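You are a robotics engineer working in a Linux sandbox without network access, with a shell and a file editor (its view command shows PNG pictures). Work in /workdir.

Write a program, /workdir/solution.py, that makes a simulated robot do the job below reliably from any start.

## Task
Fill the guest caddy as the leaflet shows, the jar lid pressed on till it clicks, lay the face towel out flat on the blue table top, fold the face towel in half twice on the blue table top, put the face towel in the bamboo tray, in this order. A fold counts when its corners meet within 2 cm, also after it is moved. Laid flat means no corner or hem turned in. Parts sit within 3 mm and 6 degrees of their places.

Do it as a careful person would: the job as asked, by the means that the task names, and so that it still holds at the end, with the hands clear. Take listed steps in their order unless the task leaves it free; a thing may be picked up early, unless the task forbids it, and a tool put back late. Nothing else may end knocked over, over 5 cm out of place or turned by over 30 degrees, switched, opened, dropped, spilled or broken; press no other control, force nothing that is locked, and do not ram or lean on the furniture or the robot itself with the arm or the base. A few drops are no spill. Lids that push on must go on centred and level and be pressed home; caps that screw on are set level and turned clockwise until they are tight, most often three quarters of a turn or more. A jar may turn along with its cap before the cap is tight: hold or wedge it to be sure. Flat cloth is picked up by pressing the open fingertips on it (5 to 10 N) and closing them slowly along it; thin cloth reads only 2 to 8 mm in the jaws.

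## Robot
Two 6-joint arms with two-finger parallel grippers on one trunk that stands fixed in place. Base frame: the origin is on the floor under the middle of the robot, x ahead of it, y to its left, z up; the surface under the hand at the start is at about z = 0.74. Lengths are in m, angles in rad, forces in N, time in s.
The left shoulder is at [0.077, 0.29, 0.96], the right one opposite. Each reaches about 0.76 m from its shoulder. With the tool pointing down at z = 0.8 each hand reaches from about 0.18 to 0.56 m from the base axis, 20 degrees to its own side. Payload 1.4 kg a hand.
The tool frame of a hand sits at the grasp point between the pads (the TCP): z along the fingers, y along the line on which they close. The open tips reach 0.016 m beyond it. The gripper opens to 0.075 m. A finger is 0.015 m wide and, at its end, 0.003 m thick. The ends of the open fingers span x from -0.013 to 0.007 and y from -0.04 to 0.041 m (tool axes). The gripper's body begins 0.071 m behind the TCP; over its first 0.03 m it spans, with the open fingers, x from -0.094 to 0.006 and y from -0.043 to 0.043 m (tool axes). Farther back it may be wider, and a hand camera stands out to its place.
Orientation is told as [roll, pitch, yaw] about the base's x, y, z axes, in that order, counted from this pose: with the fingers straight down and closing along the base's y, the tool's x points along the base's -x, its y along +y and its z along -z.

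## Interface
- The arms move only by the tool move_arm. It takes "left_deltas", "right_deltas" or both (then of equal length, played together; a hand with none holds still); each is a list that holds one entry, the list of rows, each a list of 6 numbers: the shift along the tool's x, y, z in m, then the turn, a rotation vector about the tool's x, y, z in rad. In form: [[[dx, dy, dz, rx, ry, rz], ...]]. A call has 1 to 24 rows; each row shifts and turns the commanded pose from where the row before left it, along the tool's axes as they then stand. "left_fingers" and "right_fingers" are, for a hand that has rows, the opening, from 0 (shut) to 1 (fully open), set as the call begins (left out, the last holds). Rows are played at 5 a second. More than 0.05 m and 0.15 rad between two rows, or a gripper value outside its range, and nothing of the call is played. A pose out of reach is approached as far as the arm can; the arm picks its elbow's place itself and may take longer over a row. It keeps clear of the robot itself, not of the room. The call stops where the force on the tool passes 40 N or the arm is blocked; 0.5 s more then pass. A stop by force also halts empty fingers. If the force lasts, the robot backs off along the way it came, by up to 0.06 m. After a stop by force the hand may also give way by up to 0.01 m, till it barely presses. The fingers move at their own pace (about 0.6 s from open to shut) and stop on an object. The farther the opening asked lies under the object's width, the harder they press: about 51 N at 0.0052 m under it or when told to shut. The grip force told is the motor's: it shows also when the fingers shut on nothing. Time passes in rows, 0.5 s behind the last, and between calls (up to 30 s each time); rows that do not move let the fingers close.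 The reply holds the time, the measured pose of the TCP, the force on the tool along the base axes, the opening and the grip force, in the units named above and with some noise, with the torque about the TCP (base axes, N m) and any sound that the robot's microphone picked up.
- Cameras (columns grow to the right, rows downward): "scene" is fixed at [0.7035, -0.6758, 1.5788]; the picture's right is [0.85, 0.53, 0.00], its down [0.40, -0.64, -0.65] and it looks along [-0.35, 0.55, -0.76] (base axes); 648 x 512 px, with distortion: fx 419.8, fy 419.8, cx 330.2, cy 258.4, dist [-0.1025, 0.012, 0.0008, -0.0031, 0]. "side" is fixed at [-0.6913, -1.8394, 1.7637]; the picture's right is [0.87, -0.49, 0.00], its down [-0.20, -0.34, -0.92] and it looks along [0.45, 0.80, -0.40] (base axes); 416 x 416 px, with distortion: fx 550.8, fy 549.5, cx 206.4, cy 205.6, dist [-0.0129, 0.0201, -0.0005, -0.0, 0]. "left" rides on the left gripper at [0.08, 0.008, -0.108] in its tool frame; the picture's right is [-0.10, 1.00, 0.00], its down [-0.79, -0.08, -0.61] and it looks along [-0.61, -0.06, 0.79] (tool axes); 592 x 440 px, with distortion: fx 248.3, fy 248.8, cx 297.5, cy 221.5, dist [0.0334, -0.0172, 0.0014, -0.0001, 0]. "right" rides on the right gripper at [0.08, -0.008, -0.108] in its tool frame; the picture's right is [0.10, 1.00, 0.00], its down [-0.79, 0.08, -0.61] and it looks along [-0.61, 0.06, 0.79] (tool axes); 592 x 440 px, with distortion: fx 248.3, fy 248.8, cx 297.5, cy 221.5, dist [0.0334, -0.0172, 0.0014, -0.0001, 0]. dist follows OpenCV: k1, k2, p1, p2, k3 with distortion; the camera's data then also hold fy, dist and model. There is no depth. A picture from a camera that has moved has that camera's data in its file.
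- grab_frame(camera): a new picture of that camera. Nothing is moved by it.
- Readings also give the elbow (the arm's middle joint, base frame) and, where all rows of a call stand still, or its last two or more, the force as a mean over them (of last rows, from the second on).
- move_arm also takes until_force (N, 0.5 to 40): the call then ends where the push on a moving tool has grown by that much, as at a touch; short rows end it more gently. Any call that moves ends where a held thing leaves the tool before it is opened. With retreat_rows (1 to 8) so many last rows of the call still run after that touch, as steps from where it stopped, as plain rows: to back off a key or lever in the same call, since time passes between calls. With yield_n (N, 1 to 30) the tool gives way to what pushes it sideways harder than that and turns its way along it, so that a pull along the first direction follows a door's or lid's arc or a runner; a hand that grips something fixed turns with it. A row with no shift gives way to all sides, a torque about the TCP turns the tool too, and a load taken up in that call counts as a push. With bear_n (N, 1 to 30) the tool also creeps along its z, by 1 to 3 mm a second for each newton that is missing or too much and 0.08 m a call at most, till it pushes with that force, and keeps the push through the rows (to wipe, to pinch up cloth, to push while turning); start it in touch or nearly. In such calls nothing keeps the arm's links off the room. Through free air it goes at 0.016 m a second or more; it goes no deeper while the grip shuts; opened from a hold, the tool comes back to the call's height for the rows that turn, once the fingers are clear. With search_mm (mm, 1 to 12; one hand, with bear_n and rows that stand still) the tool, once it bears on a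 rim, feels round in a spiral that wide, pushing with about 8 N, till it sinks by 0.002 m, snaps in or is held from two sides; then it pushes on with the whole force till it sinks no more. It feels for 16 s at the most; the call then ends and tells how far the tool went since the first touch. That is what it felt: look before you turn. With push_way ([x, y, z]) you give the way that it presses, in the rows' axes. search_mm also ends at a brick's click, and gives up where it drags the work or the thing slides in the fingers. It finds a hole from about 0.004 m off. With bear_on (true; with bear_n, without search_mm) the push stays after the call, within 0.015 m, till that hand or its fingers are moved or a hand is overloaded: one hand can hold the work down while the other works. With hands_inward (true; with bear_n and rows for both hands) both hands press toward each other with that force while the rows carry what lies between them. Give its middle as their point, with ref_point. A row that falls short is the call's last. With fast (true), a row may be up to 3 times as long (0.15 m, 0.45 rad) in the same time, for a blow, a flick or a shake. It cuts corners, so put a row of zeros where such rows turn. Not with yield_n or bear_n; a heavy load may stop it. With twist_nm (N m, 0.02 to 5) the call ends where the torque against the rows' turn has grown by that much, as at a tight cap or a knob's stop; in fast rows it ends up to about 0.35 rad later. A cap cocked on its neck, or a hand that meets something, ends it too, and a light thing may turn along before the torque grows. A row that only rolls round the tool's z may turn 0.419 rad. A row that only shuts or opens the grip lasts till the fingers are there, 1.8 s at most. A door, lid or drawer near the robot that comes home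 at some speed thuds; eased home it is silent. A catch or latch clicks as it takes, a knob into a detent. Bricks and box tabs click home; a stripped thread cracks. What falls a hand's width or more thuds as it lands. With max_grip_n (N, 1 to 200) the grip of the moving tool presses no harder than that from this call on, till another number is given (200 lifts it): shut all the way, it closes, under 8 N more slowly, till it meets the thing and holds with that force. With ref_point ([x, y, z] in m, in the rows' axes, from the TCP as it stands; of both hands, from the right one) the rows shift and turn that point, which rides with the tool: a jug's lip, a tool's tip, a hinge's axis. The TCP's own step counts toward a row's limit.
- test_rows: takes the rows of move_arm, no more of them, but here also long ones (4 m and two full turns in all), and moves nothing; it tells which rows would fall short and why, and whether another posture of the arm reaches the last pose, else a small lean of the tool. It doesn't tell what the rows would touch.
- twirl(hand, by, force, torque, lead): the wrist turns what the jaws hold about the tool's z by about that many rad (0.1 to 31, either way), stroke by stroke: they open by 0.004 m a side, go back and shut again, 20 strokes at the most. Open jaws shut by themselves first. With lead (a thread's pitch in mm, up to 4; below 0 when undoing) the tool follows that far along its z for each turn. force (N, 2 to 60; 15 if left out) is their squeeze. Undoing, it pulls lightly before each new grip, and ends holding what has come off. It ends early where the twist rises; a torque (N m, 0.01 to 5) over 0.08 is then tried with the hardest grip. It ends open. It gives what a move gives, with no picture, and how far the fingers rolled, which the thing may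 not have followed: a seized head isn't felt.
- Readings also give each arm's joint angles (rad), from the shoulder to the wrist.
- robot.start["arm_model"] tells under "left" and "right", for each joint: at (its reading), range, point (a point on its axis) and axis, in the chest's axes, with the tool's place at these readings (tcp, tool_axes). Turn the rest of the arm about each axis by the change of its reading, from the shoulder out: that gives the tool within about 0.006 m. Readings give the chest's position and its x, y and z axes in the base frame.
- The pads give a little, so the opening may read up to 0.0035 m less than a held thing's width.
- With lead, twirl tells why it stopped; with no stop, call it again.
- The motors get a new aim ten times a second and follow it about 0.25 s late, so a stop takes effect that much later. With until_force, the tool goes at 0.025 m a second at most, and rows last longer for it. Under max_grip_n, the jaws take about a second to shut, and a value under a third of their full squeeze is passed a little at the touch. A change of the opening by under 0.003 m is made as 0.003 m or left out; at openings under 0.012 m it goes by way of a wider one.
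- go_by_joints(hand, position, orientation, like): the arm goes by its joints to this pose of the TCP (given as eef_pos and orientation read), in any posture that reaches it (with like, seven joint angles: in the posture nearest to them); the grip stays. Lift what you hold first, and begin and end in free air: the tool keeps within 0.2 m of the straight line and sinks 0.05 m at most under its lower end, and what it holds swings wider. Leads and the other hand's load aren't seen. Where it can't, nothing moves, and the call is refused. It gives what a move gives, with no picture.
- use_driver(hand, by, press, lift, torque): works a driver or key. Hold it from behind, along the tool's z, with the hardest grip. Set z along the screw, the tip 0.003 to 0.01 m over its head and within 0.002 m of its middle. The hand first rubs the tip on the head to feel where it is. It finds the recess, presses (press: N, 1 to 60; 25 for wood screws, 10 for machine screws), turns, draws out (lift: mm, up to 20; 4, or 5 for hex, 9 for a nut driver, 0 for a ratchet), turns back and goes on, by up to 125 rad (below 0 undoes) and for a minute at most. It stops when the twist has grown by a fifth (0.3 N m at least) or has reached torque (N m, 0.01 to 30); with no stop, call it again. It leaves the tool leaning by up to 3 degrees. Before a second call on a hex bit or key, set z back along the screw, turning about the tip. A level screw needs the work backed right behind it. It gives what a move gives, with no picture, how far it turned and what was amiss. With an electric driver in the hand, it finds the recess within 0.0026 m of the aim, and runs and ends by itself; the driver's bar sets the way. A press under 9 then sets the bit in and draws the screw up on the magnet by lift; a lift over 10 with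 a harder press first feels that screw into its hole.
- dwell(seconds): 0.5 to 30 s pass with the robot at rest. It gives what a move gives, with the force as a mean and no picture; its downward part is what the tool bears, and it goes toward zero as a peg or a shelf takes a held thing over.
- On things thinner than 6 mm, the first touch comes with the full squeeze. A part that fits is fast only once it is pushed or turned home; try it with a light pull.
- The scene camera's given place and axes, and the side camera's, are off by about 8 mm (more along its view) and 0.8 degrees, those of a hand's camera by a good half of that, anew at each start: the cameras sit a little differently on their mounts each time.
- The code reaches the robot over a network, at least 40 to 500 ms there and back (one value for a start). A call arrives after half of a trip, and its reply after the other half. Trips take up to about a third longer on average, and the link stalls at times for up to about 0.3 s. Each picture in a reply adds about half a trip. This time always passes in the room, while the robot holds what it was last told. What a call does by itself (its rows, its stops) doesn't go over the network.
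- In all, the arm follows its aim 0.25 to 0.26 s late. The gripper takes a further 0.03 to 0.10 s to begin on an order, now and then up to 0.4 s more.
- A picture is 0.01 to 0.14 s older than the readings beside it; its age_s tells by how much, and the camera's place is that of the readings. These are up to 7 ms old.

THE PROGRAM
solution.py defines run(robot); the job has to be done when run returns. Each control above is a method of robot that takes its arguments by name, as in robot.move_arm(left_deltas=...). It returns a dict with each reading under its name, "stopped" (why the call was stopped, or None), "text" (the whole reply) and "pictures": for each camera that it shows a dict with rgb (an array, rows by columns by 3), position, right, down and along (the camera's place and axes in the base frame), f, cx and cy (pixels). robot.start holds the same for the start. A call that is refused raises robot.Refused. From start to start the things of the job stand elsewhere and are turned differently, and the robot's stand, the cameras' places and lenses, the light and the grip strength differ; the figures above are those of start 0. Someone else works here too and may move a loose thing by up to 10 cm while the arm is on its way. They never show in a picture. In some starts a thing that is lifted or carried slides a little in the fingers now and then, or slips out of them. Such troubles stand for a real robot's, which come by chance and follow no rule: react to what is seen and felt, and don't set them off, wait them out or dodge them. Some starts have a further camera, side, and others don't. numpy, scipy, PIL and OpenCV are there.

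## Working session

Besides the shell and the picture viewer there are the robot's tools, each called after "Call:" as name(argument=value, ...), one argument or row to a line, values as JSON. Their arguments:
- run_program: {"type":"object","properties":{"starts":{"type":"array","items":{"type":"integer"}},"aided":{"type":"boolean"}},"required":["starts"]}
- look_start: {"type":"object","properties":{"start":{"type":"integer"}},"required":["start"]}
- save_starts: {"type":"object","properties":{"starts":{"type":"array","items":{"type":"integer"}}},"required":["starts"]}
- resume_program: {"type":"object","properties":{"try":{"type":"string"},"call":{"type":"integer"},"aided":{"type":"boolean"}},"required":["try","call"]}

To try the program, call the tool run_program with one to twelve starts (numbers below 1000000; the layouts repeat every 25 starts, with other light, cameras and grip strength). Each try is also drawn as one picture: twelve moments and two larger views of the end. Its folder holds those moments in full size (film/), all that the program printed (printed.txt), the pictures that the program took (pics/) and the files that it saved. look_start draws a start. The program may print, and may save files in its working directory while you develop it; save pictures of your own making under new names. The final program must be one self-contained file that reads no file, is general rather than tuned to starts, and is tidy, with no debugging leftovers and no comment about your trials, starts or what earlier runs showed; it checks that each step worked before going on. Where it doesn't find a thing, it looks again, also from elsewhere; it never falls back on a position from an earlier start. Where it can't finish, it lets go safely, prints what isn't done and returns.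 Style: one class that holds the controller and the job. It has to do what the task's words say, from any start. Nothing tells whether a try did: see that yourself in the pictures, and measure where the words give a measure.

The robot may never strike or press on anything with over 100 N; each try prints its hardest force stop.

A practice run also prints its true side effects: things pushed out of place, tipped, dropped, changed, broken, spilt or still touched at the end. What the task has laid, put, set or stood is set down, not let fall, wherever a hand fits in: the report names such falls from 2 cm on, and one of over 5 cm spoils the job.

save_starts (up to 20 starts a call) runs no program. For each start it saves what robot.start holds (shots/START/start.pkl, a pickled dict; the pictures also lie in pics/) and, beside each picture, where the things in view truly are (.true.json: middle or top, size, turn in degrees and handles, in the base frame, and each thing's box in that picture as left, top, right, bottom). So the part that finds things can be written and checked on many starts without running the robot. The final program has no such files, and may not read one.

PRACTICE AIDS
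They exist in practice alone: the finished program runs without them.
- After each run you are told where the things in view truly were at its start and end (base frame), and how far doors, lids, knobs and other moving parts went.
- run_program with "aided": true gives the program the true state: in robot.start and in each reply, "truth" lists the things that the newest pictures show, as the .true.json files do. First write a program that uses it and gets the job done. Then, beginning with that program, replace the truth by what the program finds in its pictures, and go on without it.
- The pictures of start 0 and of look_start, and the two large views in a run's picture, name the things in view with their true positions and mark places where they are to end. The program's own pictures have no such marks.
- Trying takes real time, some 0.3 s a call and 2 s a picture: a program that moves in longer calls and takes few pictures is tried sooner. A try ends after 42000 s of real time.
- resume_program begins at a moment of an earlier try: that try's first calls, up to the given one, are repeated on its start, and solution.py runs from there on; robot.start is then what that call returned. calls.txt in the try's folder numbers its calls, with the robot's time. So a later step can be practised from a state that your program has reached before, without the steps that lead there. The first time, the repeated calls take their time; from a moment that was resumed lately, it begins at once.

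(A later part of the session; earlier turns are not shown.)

View /workdir/view/a.png

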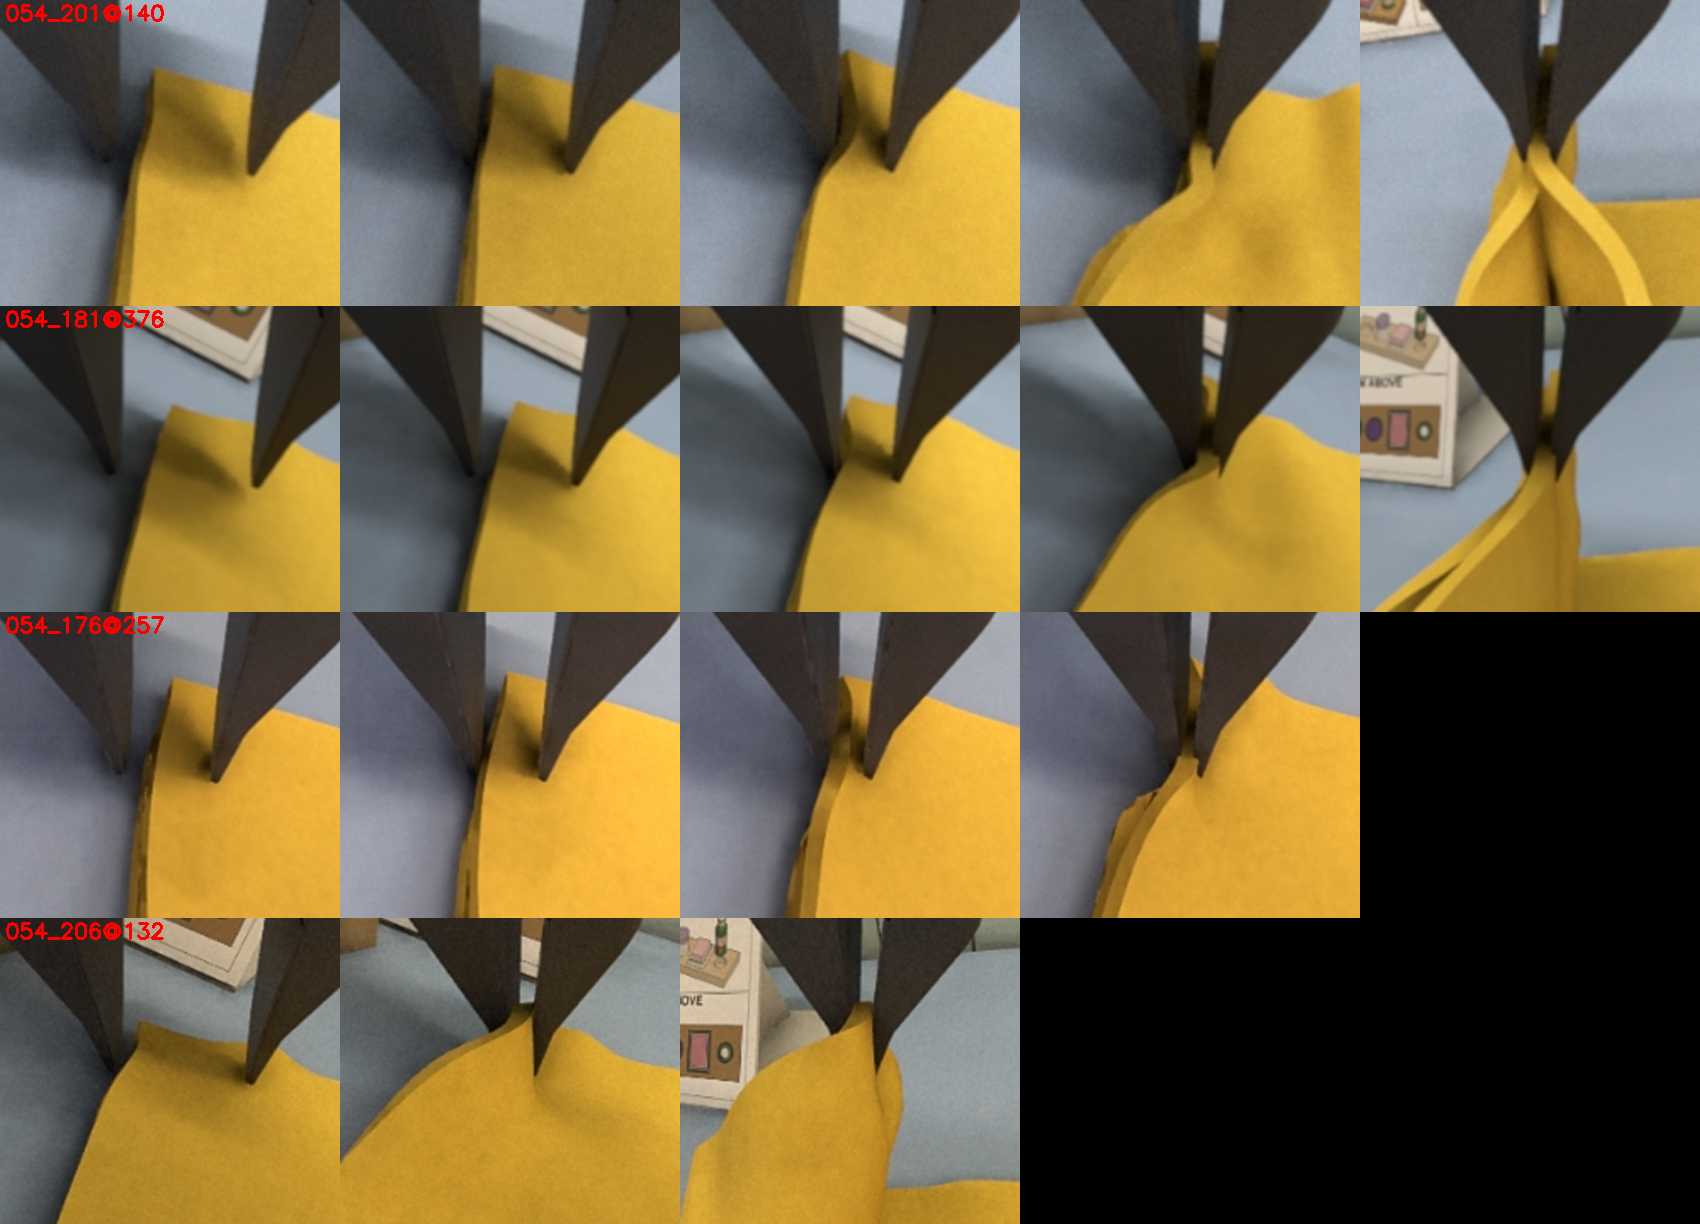

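```bash
cd /workdir/dev; cat > t_trial2.py <<'EOF'
from t_trial import *
for R in trials(sys.argv[1:],'f2'):
    P=R['P']; u=np.array(R['left']); F=np.array([[u[1],-u[0]],u]); c=[np.array(x,float) for x in R['c']]
    if len(c)<4 or P['o']<.04 and len(c)<5: continue
    def I(v): return '%3d,%3d'%tuple(np.round(F@v[:2]))
    BL,BR,TR,TL=c[3]; e=c[-1]
    print('%s d%2d o%d r%.2f f%d p%.2f %s@%d j%s pre L %s R %s | TR %s TL %s BL %s z%2d %2d'%(P['mode'],P['d']*1e3,P['o']*1e3,P['roll'],P['far']*1e3,R['pitch'],R['run'][4:],R['call'],R['jaws'][2],I(c[0][3]-c[0][0]),I(c[0][2]-c[0][1]),I(TR-BR),I(TL-BR),I(BL-BR),TL[2]-740,BL[2]-740),'BRmoved',I(BR-c[0][1]),('| rel TL %s BL %s'%(I(e[3]-e[1]),I(e[0]-e[1])) if len(c)>4 else ''))
EOF
python t_trial2.py 054 | sort; ./lg.sh 054 'TROUBLE|STOP' 150 | cut -c1-150 | head -40
```

```text
A d 2 o46 r0.25 f30 p0.30 156@417 j3.7 pre L  17, -2 R   7, -4 | TR   7, -4 TL  10, -1 BL  -7, 12 z33 25 BRmoved   1, -4 
A d 2 o46 r0.30 f30 p0.15 201@276 j3.9 pre L   6,  0 R   9,  0 | TR   9,  1 TL  12, -2 BL   2, 22 z32 20 BRmoved   2, -3 
A d 2 o46 r0.33 f60 p0.70 201@330 j3.5 pre L -10,  7 R   9,  2 | TR  10,  2 TL  20, -3 BL  22, 16 z27 24 BRmoved  -1, -5 
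A d 4 o36 r0.33 f50 p0.15 226@110 j3.6 pre L   3,  4 R   5,  9 | TR   6,  5 TL   1,  5 BL   0, 15 z33 36 BRmoved   1, -5 | rel TL   2, -6 BL   5, 15
A d 4 o36 r0.33 f50 p0.15 226@410 j3.4 pre L   6,  1 R   4, -2 | TR   4, -1 TL   4, -1 BL  -7, 17 z42 24 BRmoved   1, -2 | rel TL   8,-14 BL  -2,  8
A d 4 o36 r0.33 f50 p0.45 190@246 j2.3 pre L -11, 12 R  13, 12 | TR  12, 14 TL  13,  1 BL  47,211 z35  5 BRmoved   4, 12 | rel TL  11, -5 BL  46,213
A d 4 o36 r0.33 f50 p0.45 231@134 j5.9 pre L   2, -6 R   6, -3 | TR   7, -2 TL  -3,  2 BL  -2, 13 z29 21 BRmoved   1,  0 | rel TL   3, -8 BL   0, 11
A d 4 o36 r0.33 f50 p0.60 190@386 j3.5 pre L  11, -8 R   6, -4 | TR   7, -2 TL  14,  3 BL   3, 26 z35 32 BRmoved   0, -5 | rel TL  10,-10 BL   2, 12
A d 4 o36 r0.33 f50 p0.60 215@159 j3.2 pre L   0,  4 R  15,  6 | TR  14,  6 TL   9,  3 BL  -6, 30 z37 43 BRmoved   7,  3 | rel TL  13, -5 BL  10, 19
A d 4 o36 r0.33 f50 p0.60 215@309 j3.2 pre L   4,  1 R   7,  4 | TR   8,  8 TL   9,  4 BL   9, 20 z14 28 BRmoved   5,  2 | rel TL  14,  3 BL  12, 22
A d10 o46 r0.45 f30 p0.60 156@372 j3.7 pre L  20, -4 R   7, -2 | TR   7, -4 TL  15,  4 BL  -7, 16 z33 24 BRmoved   0, -8 
B d10 o46 r0.30 f45 p0.30 201@164 j4.7 pre L   2, -1 R   6,  5 | TR   7,  4 TL   2, -5 BL  -2, 19 z40 38 BRmoved  -1, -3 
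C d 2 o46 r0.25 f45 p0.45 156@346 j3.1 pre L  11, -2 R   7, -4 | TR   6, -3 TL  14,  0 BL   0, 17 z31 30 BRmoved  -1,-11 
C d 2 o46 r0.33 f45 p0.15 176@117 j3.0 pre L  10,  7 R  -1,  6 | TR   2,  9 TL   1, -7 BL   0, 13 z38 27 BRmoved   1,  4 
C d 2 o46 r0.33 f60 p0.45 181@376 j4.2 pre L   2,  0 R   4,  1 | TR   4,  0 TL   5, -1 BL   2,  6 z38 37 BRmoved  -3, -6 
C d10 o46 r0.30 f45 p0.15 201@140 j4.3 pre L   2,  0 R   6,  6 | TR   5,  5 TL   3,  1 BL   1,  9 z38 39 BRmoved  -1, -4 
C d10 o46 r0.33 f60 p0.45 206@156 j3.9 pre L  -2,  5 R   7,  6 | TR   6,  7 TL   7, -5 BL  11, 10 z31 26 BRmoved   1,  1 
C d10 o46 r0.45 f30 p0.60 156@224 j2.4 pre L   2, 13 R  17, 10 | TR  16,  8 TL  12,  5 BL  26,255 z30 23 BRmoved   1,  1 
Q d 2 o46 r0.25 f45 p0.00 151@303 j4.4 pre L  11,  7 R   4,  6 | TR   3,  7 TL   1,  0 BL  -8, 19 z32 25 BRmoved   1,  1 
Q d 2 o46 r0.25 f60 p0.00 201@296 j4.9 pre L  11, -4 R   9,  1 | TR   9,  0 TL   8,  2 BL  -6, 15 z37 46 BRmoved   1,-14 
Q d10 o46 r0.25 f30 p0.45 206@132 j4.8 pre L   6,  7 R   7,  5 | TR   6,  4 TL   4, 12 BL  -1, 21 z31 22 BRmoved   1, -7 
Q d10 o46 r0.25 f45 p0.15 156@452 j4.6 pre L  16, -1 R   6, -3 | TR   7, -2 TL  11, -1 BL -13,  7 z39 35 BRmoved  -1, -2 
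== 115
== 151
[164 338] TROUBLE lay the towel is not where it was seen
[165 338] TROUBLE the towel is not where it was seen
== 156
[81 159] STOP stopped in row 23 (right hand): the held thing left the tool; the commanded pose is now the measured one
[81 159] TROUBLE f1 stopped in row 23 (right hand): the held thing left the tool; the commanded pose is now the measured one
[82 159] TROUBLE stopped in row 23 (right hand): the held thing left the tool; the commanded pose is now the measured one
== 165
[35 67] STOP stopped in row 17 (right hand): the held thing left the tool; the commanded pose is now the measured one
[35 67] TROUBLE lay stopped in row 17 (right hand): the held thing left the tool; the commanded pose is now the measured one
[36 67] TROUBLE stopped in row 17 (right hand): the held thing left the tool; the commanded pose is now the measured one
[53 109] TROUBLE tug the towel is not where it was seen
[54 109] TROUBLE the towel is not where it was seen
[159 353] TROUBLE lay the towel is not where it was seen
[160 353] TROUBLE the towel is not where it was seen
[200 456] TROUBLE lay the towel is not where it was seen
[201 456] TROUBLE the towel is not where it was seen
[322 735] STOP stopped in row 3 (left hand): the force on the tool passed its limit at 40 N (the readings are from after the stop); the commanded pose
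[327 745] STOP stopped in row 3 (left hand): the held thing left the tool; the commanded pose is now the measured one
[333 750] TROUBLE in move the left hand cannot reach [0.581 0.09  0.8  ]
[333 750] TROUBLE lay the left hand cannot reach [0.581 0.09  0.8  ]
[334 750] TROUBLE the left hand cannot reach [0.581 0.09  0.8  ]
== 176
[265 548] STOP stopped in row 3 (right hand): the held thing left the tool; the commanded pose is now the measured one
== 181
[323 648] STOP stopped in row 2 (left hand): the held thing left the tool; the commanded pose is now the measured one
== 190
== 201
[186 298] TROUBLE no way to take the towel's edge
[348 571] TROUBLE no way to take the towel's edge
[444 747] STOP stopped in row 3 (right hand): the held thing left the tool; the commanded pose is now the measured one
== 206
[62 148] STOP stopped in row 2 (right hand): the held thing left the tool; the commanded pose is now the measured one
== 215
[86 171] STOP stopped in row 2 (left hand): the held thing left the tool; the commanded pose is now the measured one
[88 173] TROUBLE f1 missed the towel
[89 173] TROUBLE missed the towel
[193 342] TROUBLE in move the right hand cannot reach [ 0.517 -0.176  0.806]
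[193 342] TROUBLE the right hand cannot reach [ 0.517 -0.176  0.806]
```

```bash
cd /workdir/dev; cat seq.sh; ./seq.sh 054 | cut -c1-330
```

```text
#!/bin/bash
# seq.sh RUN: one line per start with the steps and how open the towel lay after each
for d in /workdir/runs/${1}_start*; do echo -n "${d##*start}: "; grep -E '^\[[0-9]+ [0-9]+\] ([a-z0-9]+\.end|END|TROUBLE [a-z0-9]+ )' $d/log.txt | grep -v 'TROUBLE in' | sed -E 's/^\[([0-9]+) [0-9]+\] (f2|tray)\.end .*wide ([0-9]+).*/\2@\1(w\3)/; s/^\[([0-9]+) [0-9]+\] f1\.end .*near \[([0-9, ]+)\].*/f1@\1(\2)/; s/^\[([0-9]+) [0-9]+\] ([a-z0-9]+)\.end .*open ([0-9.]+) .*/\2@\1(\3)/; s/^\[[0-9 ]+\] TROUBLE.*/!/; s/^\[[0-9 ]+\] END.*wide ([0-9]+).*/END(w\1)/; s/, /,/g' | tr '\n' ' '; echo; done
115: lay@39(0.97) lay@65(1.0) f1@98(14,11,11,14) down@165(0.42) tug@166(0.42) lay@190(0.47) lay@219(0.99) f1@251(9,9,8,8) lay@304(0.57) lay@330(0.59) lay@359(0.99) lay@385(1.0) END(w421) 
151: lay@40(0.94) lay@65(0.96) lay@90(1.0) lay@120(0.99) f1@153(11,25,25,11) ! lay@165(0.52) ! down@168(0.52) lay@196(0.51) lay@223(1.0) f1@251(9,3,3,9) lay@376(0.58) END(w349) 
156: down@31(0.48) tug@32(0.48) lay@58(1.0) ! f1@82(26,21,21,26) ! down@86(0.3) lay@124(0.74) lay@152(1.0) f1@183(10,20,20,10) lay@277(0.49) lay@306(1.0) f1@340(11,8,8,11) END(w300) 
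165: ! lay@36(0.17) ! down@41(0.59) ! tug@54(0.59) ! down@57(0.59) down@82(0.28) tug@83(0.28) down@107(0.41) tug@108(0.41) down@132(0.39) tug@133(0.39) ! lay@160(0.39) ! down@163(0.41) lay@188(0.51) ! lay@201(0.51) ! down@204(0.51) lay@240(0.7) lay@272(0.97) lay@301(1.0) ! lay@334(1.0) ! down@337(1.0) END(w419) 
176: lay@38(0.55) lay@66(0.98) f1@97(6,6,11,11) lay@165(0.61) lay@194(1.0) f1@227(9,9,7,7) lay@375(0.62) END(w377) 
181: down@33(0.49) tug@34(0.49) lay@60(0.99) lay@88(1.0) f1@120(7,9,9,7) lay@191(0.98) lay@223(0.98) f1@255(26,18,18,26) lay@278(0.51) lay@304(0.55) lay@339(1.0) f1@370(2,4,4,2) END(w297) 
190: lay@39(0.99) f1@67(16,25,25,16) down@104(0.42) tug@105(0.42) lay@132(0.53) lay@156(0.57) lay@209(1.0) f1@238(16,18,18,16) down@287(0.49) tug@288(0.49) lay@316(0.69) lay@344(0.99) f1@378(7,7,14,14) END(w23) 
201: lay@45(0.95) lay@80(0.99) f1@112(8,8,5,5) ! down@189(0.52) lay@211(0.5) lay@239(1.0) f1@270(9,9,6,6) ! down@351(0.51) lay@374(0.52) lay@401(1.0) f1@431(7,7,5,5) END(w298) 
206: down@33(0.46) tug@34(0.46) lay@77(1.0) f1@110(7,9,9,7) lay@262(0.52) lay@289(0.58) lay@318(0.98) f1@352(10,10,13,13) END(w301) 
215: lay@36(0.99) lay@66(1.0) ! f1@89(290,240,240,290) ! down@92(0.95) lay@119(1.0) f1@151(4,16,16,4) ! down@196(0.27) down@214(0.42) tug@215(0.42) lay@240(0.65) lay@271(1.0) f1@301(8,4,4,8) ! down@432(0.27) down@452(0.46) tug@453(0.46) END(w280) 
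226: lay@41(0.6) lay@70(0.99) f1@102(10,10,5,5) ! down@260(0.29) down@287(0.66) tug@288(0.66) down@312(0.48) tug@313(0.48) lay@340(0.94) lay@369(0.99) f1@402(4,4,6,6) END(w46) 
231: down@32(0.52) tug@33(0.52) lay@59(1.0) lay@94(1.0) f1@126(6,7,7,6) ! down@400(0.26) down@424(0.47) tug@425(0.47) lay@453(0.66) END(w357) 
```

```bash
cd /workdir/dev; grep -n "STEP f1" -B6 -A8 ../runs/054_start176/log.txt | cut -c1-210 | sed -n 1,16p; cat > t_full.py <<'EOF'
from lib import *
cols=int(sys.argv[1]); ims=[]; S=float(os.environ.get('S',.8))
for a in sys.argv[2:]:
    r,*ks=a.split(':'); D=run_log(r.replace('_','_start'))
    for k in ks:
        p=[(i+1,list(c[2]['pictures'].values())[0]) for i,c in enumerate(D['calls'][:int(k)]) if c[2].get('pictures') and c[1].get('camera') in HANDS][-1]
        ims.append(cv2.putText(cv2.resize(bgr(p[1])[::-1,::-1],None,fx=S,fy=S),r+':%d'%p[0],(5,20),0,.7,(0,0,255),2))
while len(ims)%cols: ims.append(ims[0]*0)
cv2.imwrite('/workdir/view/a.png',np.vstack([np.hstack(ims[i:i+cols]) for i in range(0,len(ims),cols)]))
EOF
S=.9 python t_full.py 3 054_176:73:80:90:102 054_115:226:234
```

```text
27-[57 130] grip [(0.0039, 52.7), (0.0039, 59.6)]
28-[59 132] lay.p1 [[515, -161, 750], [393, -343, 749], [286, -265, 743], [310, -20, 763]] open 0.56 near [219, 132, 132, 246] wide 333 [3.9, 3.9] [[321, -25, 758], [506, -174, 753]]
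29-[64 150] grip [(0.03, 0.1), (0.0297, 0.1)]
30-[66 153] lay.end [[224, -271, 727], [495, -334, 754], [579, -50, 743], [288, 1, 747]] open 0.98 near [278, 278, 295, 279] wide 418 [30.0, 29.7] []
31-[76 176] look [[224, -271, 727], [495, -334, 754], [579, -50, 743], [288, 1, 747]] open 0.98 near [278, 278, 295, 279] wide 418 [75.0, 74.7] []
32-[76 176] see_towel neat [0] seen 1.00 area 0.0844 [[293, 9], [221, -266], [502, -334], [581, -49]] sides [284, 289, 296, 294] missing [8, 1, 4, 8] misfit 6 hems [0.1, 0.1, 0.4]
33:[77 176] STEP f1 
34-[79 183] near left [276, 2] [-18, -6]
35-[79 183] near left [582, -57] [1, -7]
36-[80 183] near right [223, -280] [2, -14]
37-[80 183] near right [500, -342] [-1, -7]
38-[82 186] near left [276, 2] [0, 0]
39-[82 186] near left [582, -57] [0, 0]
40-[83 186] near right [222, -282] [-1, -2]
41-[83 186] near right [500, -343] [0, -1]
--
```

View /workdir/view/a.png

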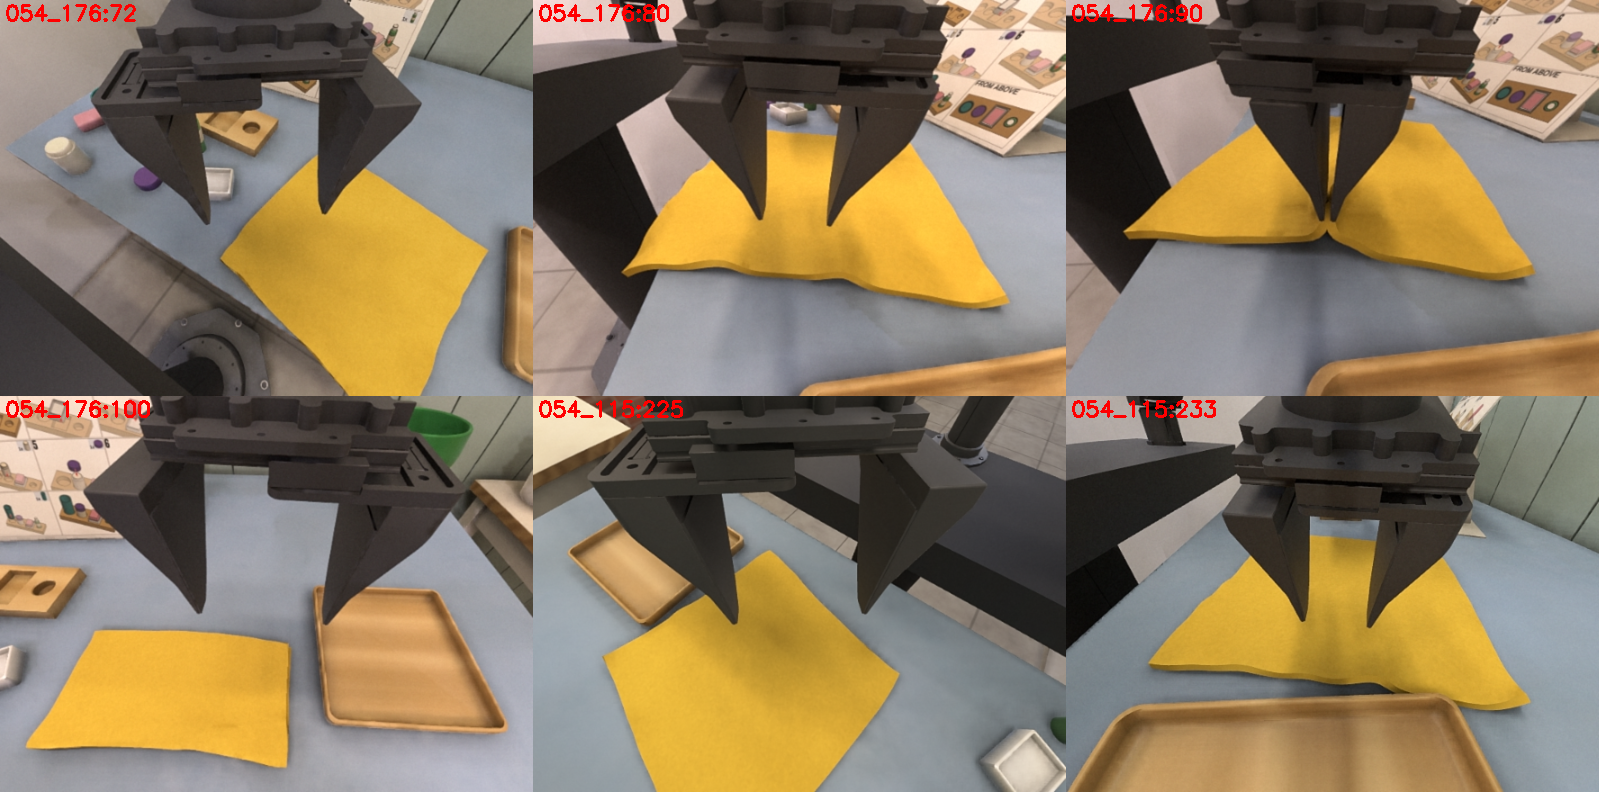

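```bash
cd /workdir/dev; cat > t_flat.py <<'EOF'
# flat states that were accepted: true corners against the planned square and the table's edge
from lib import *
import re,ast
TX={0:.58,1:.63,2:.63,3:.53,4:.58,5:.68,6:.58,7:.58,8:.58,9:.58,10:.58,11:.63,12:.58,13:.63,14:.63,15:.53,16:.53,17:.53,18:.53,19:.68,20:.53,21:.63,22:.68,23:.53,24:.68}
for d in sorted(sum((glob.glob('/workdir/runs/%s_start*'%r) for r in sys.argv[1:]),[])):
    r=d.split('/')[-1]; S=states(r); D=pickle.load(open(d+'/log.pkl','rb')); s=int(r.split('start')[1]); front=TX[s%25]-.375; sq=None
    for l in open(d+'/log.txt'):
        m=re.match(r'\[(\d+) \d+\] (\S+) (\[\[.*?\]\]) open (\S+)',l)
        if m: c=np.array(ast.literal_eval(m[3]),float); n=int(m[1])
        if 'STEP f1' in l:
            J=job_at(D,S,max(k for k in S if k<n)); sq=J.towel_place()*1000
            k=np.argsort(np.arctan2(*(c-c.mean(0))[:,1::-1].T)); o=np.roll(k,-np.argmin(c[k,:2]@[1,-1])); c=c[o]
            print(r[1:].replace('start',''),n,'front %d seen %d'%(front*1000,(J.table_front or 0)*1000),'plan x %d %d yaw %.1f'%(sq[0,0],sq[1,0],heading(sq[3]-sq[0])),'off',' '.join('%3d,%3d'%tuple(v) for v in c[:,:2]-sq),'z',(c[:,2]-743).astype(int),'tray gap %d'%(min(c[:,1])-1000*(J.things['tray'].p[1]+SHAPES['tray'].size[1])))
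EOF
python t_flat.py 053 054 | cut -c1-150; grep -n '"tray"' ../src/20_shapes.py
```

```text
53_126 111 front 255 seen 253 plan x 286 286 yaw 0.0 off   8,  0  -1,  5  -4, -5   6, -4 z [ 0 14  1  2] tray gap 66
53_126 234 front 255 seen 253 plan x 286 286 yaw 0.0 off   4, -3   6,  0  -1, -9   1, -8 z [ 0 17  0  2] tray gap 61
53_126 375 front 255 seen 253 plan x 286 286 yaw 0.0 off  24,  0  -1,  3  -6,-22  23,-23 z [ 4 11  0  0] tray gap 49
53_128 335 front 155 seen 155 plan x 315 257 yaw -0.2 off  23, -2   5, 10   0,-14  19,-16 z [3 0 0 0] tray gap -28
53_128 345 front 155 seen 155 plan x 315 257 yaw -0.2 off  23, -2   5, 10   0,-14  19,-16 z [3 0 0 0] tray gap -28
53_128 355 front 155 seen 155 plan x 315 257 yaw -0.2 off  23, -2   5, 10   0,-14  19,-16 z [3 0 0 0] tray gap -28
53_128 392 front 155 seen 155 plan x 315 257 yaw -0.2 off  18, -4  20,  2  18, -3  17,  0 z [4 3 0 0] tray gap -17
53_128 402 front 155 seen 155 plan x 315 257 yaw -0.2 off  18, -4  20,  2  18, -3  17,  0 z [4 3 0 0] tray gap -17
53_128 412 front 155 seen 155 plan x 315 257 yaw -0.2 off  18, -4  20,  2  18, -3  17,  0 z [4 3 0 0] tray gap -17
53_128 447 front 155 seen 155 plan x 315 257 yaw -0.2 off  19, -1  19,  4  19,  0  17,  3 z [4 3 0 0] tray gap -14
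53_128 457 front 155 seen 155 plan x 315 257 yaw -0.2 off  19, -1  19,  4  19,  0  17,  3 z [4 3 0 0] tray gap -15
53_128 467 front 155 seen 155 plan x 315 257 yaw -0.2 off  19, -1  19,  4  19,  0  17,  3 z [4 3 0 0] tray gap -15
53_129 196 front 204 seen 204 plan x 236 236 yaw 0.0 off   6,  4  15, 11  15, 22   1, 24 z [0 5 0 0] tray gap 46
53_129 400 front 204 seen 204 plan x 236 236 yaw 0.0 off  11,  1  -5, 21  -9, -2  11,  0 z [7 9 0 0] tray gap 32
53_130 243 front 305 seen 302 plan x 334 334 yaw 0.0 off  15,  0  17,  3  17,  9  14, 11 z [0 0 0 0] tray gap 71
53_130 386 front 305 seen 302 plan x 334 334 yaw 0.0 off   4,  2 -47, 22 -59,-35  -1,-39 z [ 0 -8  5  0] tray gap 32
53_131 141 front 204 seen 202 plan x 230 230 yaw 0.0 off  -6, -1   3,  0   0, -1  -5,  0 z [ 0 13  0  0] tray gap 30
53_131 296 front 204 seen 202 plan x 230 230 yaw 0.0 off   2, -5  20,  2  20, 12   0, 14 z [3 0 0 0] tray gap 34
53_132 231 front 204 seen 205 plan x 258 258 yaw 0.0 off   6,-15  17, -7  19,  1   0,  4 z [7 0 0 1] tray gap 58
53_132 488 front 204 seen 205 plan x 263 263 yaw 0.0 off  16,  1  18,  9  17,  9  14, 10 z [7 7 0 0] tray gap 68
53_132 534 front 204 seen 205 plan x 263 263 yaw 0.0 off  -1, -4  22,  3  17, 24  -6, 23 z [ 2 10  0  0] tray gap 62
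53_133 209 front 204 seen 201 plan x 269 269 yaw 0.0 off  13,  0   8,  5   0, -8  18, -7 z [2 5 0 0] tray gap 29
53_133 382 front 204 seen 201 plan x 269 269 yaw 0.0 off  17,  0   1, 11  -1,-15  20,-11 z [2 8 1 0] tray gap 21
53_133 570 front 204 seen 201 plan x 269 269 yaw 0.0 off   0, -3  -1,  0  -3, -8   2, -4 z [2 9 0 0] tray gap 28
53_140 76 front 155 seen 156 plan x 283 283 yaw 0.0 off   5, -6  17,  0  17, 13   3, 12 z [2 3 0 0] tray gap 36
53_140 189 front 155 seen 156 plan x 283 283 yaw 0.0 off  -2, -5  20, -2  22, 20  -9, 21 z [0 0 0 0] tray gap 33
53_140 418 front 155 seen 156 plan x 283 283 yaw 0.0 off  -6, -1   4,  1  -7,  8 -11,  8 z [13  0  0  0] tray gap 36
53_142 444 front 155 seen 158 plan x 273 273 yaw 0.0 off  -4, -1 -27,  8 -30,-14  -1,-12 z [1 0 0 4] tray gap 21
53_142 586 front 155 seen 158 plan x 273 273 yaw 0.0 off -77,-40 -20,-20 -25, 20 -85, 16 z [ 0 10  3  0] tray gap 15
53_142 717 front 155 seen 158 plan x 273 273 yaw 0.0 off   4, -4 -10,  8 -24,-27   1,-28 z [3 0 0 1] tray gap 7
53_143 331 front 155 seen 153 plan x 283 283 yaw 0.0 off  23, -9   5,  5  -5,-28  23,-27 z [ 4 14  0  0] tray gap 1
53_144 610 front 305 seen 302 plan x 315 315 yaw 0.0 off -15, -4  11,  3  13, 22 -18, 24 z [3 0 0 0] tray gap 68
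53_144 631 front 305 seen 302 plan x 315 315 yaw 0.0 off  -9, -1  17,  0   7, 23 -30, 23 z [3 0 0 0] tray gap 65
53_145 187 front 155 seen 158 plan x 278 278 yaw 0.0 off   0, -8   7,  2  -3,  4  -3,  3 z [5 1 0 0] tray gap 36
53_145 331 front 155 seen 158 plan x 278 278 yaw 0.0 off   5, -4  -3,  0  -5, -8  -5, -8 z [6 1 3 4] tray gap 25
53_145 508 front 155 seen 158 plan x 278 278 yaw 0.0 off   2, -4  15,  0  17, 10  -1, 14 z [4 0 0 0] tray gap 33
54_115 78 front 155 seen 157 plan x 283 283 yaw 0.0 off   6,  7  -1, 12  -3,  5   3,  5 z [0 3 0 0] tray gap 40
54_115 229 front 155 seen 157 plan x 283 283 yaw 0.0 off   3, -5 -47,  8 -62,-38   4,-49 z [ 0  0 15  0] tray gap -4
54_151 130 front 255 seen 253 plan x 285 285 yaw 0.0 off   0,  0 -28, 11 -32,-21   0,-19 z [3 3 0 0] tray gap 49
54_151 233 front 255 seen 253 plan x 285 285 yaw 0.0 off   5,  0   0,  2  -2, -5  -2, -4 z [ 0 13  0  0] tray gap 65
54_156 68 front 204 seen 203 plan x 231 231 yaw 0.0 off   4,-15  19, -5  15,  8   0,  9 z [0 3 0 0] tray gap 28
54_156 163 front 204 seen 203 plan x 231 231 yaw 0.0 off  -4,-11  -3, -9  -3,-10  -5, -9 z [10  0  0  0] tray gap 28
54_156 317 front 204 seen 203 plan x 231 231 yaw 0.0 off  26, -5  18,  2  20, -7  21, -2 z [9 2 0 0] tray gap 31
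54_176 76 front 255 seen 253 plan x 286 286 yaw 0.0 off   1,  0 -62, 22 -86,-40  -2,-51 z [  4 -16  11   0] tray gap 30
54_176 205 front 255 seen 253 plan x 286 286 yaw 0.0 off   4,  1  -2,  5 -15,  3   3,  0 z [11  7 15  0] tray gap 75
54_181 98 front 204 seen 204 plan x 231 231 yaw 0.0 off  18, -1  23,  6  16,  3  18,  2 z [0 9 0 0] tray gap 37
54_181 234 front 204 seen 204 plan x 231 231 yaw 0.0 off  23, -1  -3, 15 -17,-30  17,-35 z [ 7 12 18  2] tray gap 3
54_181 350 front 204 seen 204 plan x 231 231 yaw 0.0 off  20, -3  26,  0  22, -2  22, -2 z [0 7 0 0] tray gap 30
54_190 49 front 155 seen 153 plan x 283 283 yaw 0.0 off  -6,-14  20, -7  -8, 29 -14, 18 z [8 7 0 0] tray gap 23
54_190 220 front 155 seen 153 plan x 283 283 yaw 0.0 off   7, -4  25,  0  21, 19   0, 21 z [10  0  0  0] tray gap 34
54_190 357 front 155 seen 153 plan x 283 283 yaw 0.0 off -84,-30  18, -1   4, 90 -105, 70 z [4 0 1 6] tray gap 31
54_201 90 front 255 seen 253 plan x 285 285 yaw 0.0 off  -3, -1 -58, 14 -74,-22  -4,-50 z [  0 -12   0   0] tray gap 48
54_201 250 front 255 seen 253 plan x 285 285 yaw 0.0 off   2,  1  -3, 10  -5,  1  -1,  2 z [10  7  0  0] tray gap 72
54_201 409 front 255 seen 253 plan x 285 285 yaw 0.0 off   9, -1  23,  3  23, 17   7, 20 z [5 0 0 0] tray gap 74
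54_206 87 front 204 seen 202 plan x 230 230 yaw 0.0 off   7, -9  25, -6  26, 11   3, 14 z [0 0 0 0] tray gap 27
54_206 329 front 204 seen 202 plan x 230 230 yaw 0.0 off -23,-12 -27, -2 -35,-15 -25,-13 z [10  2  0  2] tray gap 17
54_215 77 front 155 seen 152 plan x 283 283 yaw 0.0 off   8, -7  12, -1  14,  7   3,  8 z [4 3 0 0] tray gap 32
54_215 129 front 155 seen 152 plan x 283 283 yaw 0.0 off   7, -1  16,  3  17, 11   2, 11 z [3 2 0 0] tray gap 36
54_215 282 front 155 seen 152 plan x 283 283 yaw 0.0 off  15,  0  -2,  7  -3,-16  15,-14 z [0 9 0 0] tray gap 17
54_226 80 front 255 seen 252 plan x 284 284 yaw 0.0 off   3,  0 -34, 10 -44,-28   0,-32 z [10  9 11  0] tray gap 42
54_226 379 front 255 seen 252 plan x 284 284 yaw 0.0 off   5, 13 -50, 31 -55,-19   0,-31 z [ 6 -9  0  0] tray gap 48
54_231 105 front 204 seen 203 plan x 231 231 yaw 0.0 off  -1, -5   3,  3   3,  0  -4,  0 z [ 0  7  0 10] tray gap 33
38:    "tray": shape(["wood"], [[ring(0.105, 0.105, 0.011, z) for z in (0.0, 0.022)]],
```

```bash
cd /workdir; ls; wc -l src/*.py; ls dev; ls runs | tail -20
```

```text
__pycache__
dev
pics
runs
shots
solution.py
src
start0
view
    27 src/00_head.py
   139 src/10_geom.py
   117 src/20_shapes.py
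   318 src/30_vision.py
   203 src/35_cloth.py
   123 src/37_body.py
   217 src/50_core.py
   130 src/55_move.py
   138 src/57_plan.py
   133 src/60_find.py
   327 src/65_parts.py
   487 src/70_towel.py
    30 src/90_job.py
  2389 total
base.py
build.sh
cam.py
colstat.py
drops.py
e1.py
e2.py
e3.py
ed.py
errm.py
f1p.py
f2.py
firsts.py
fits.pkl
folds.py
harness.py
hp.py
lays.py
ld.py
lg.sh
lib.py
mk_held.py
mk_tab.py
montage.py
pics.py
rs.py
see.sh
seq.sh
sights.py
sim.py
smoke.py
snaps.sh
spy.py
src_050
src_old_api
stack.py
t_a.py
t_arms.py
t_cl.py
t_cl2.py
t_cor.py
t_dry.py
t_err.py
t_f1.py
t_f2.py
t_f3.py
t_fall.py
t_filt.py
t_fing.py
t_flat.py
t_flip.py
t_fric.py
t_full.py
t_hang.py
t_heap.py
t_held.py
t_held2.py
t_held3.py
t_held4.py
t_hv.py
t_kp.py
t_lab.py
t_lag.py
t_lag2.py
t_lag3.py
t_lay.py
t_lays.py
t_leaf.py
t_low.py
t_miss.py
t_near.py
t_ov.py
t_own.py
t_pe.py
t_pin.py
t_plan.py
t_plan2.py
t_plan3.py
t_press.py
t_put.py
t_raw.py
t_res.py
t_right.py
t_room.py
t_sc.py
t_scoop.py
t_seat.py
t_self.py
t_self2.py
t_self3.py
t_sh2.py
t_sh3.py
t_shape.py
t_side.py
t_slip.py
t_stack.py
t_steps.py
t_top.py
t_tp.py
t_tr.py
t_tr2.py
t_trial.py
t_trial2.py
t_tw.py
t_two.py
tt.py
v0.py
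x1.py
x10.py
x11.py
x12.py
x13.py
x14.py
x2.py
x20.py
x21.py
x22.py
x23.py
x3.py
x4.py
x5.py
x6.py
x7.py
x8.py
x9.py
xc.py
xr.py
xt.py
xw.py
053_start131
053_start132
053_start133
053_start140
053_start142
053_start143
053_start144
053_start145
054_start115
054_start151
054_start156
054_start165
054_start176
054_start181
054_start190
054_start201
054_start206
054_start215
054_start226
054_start231
```

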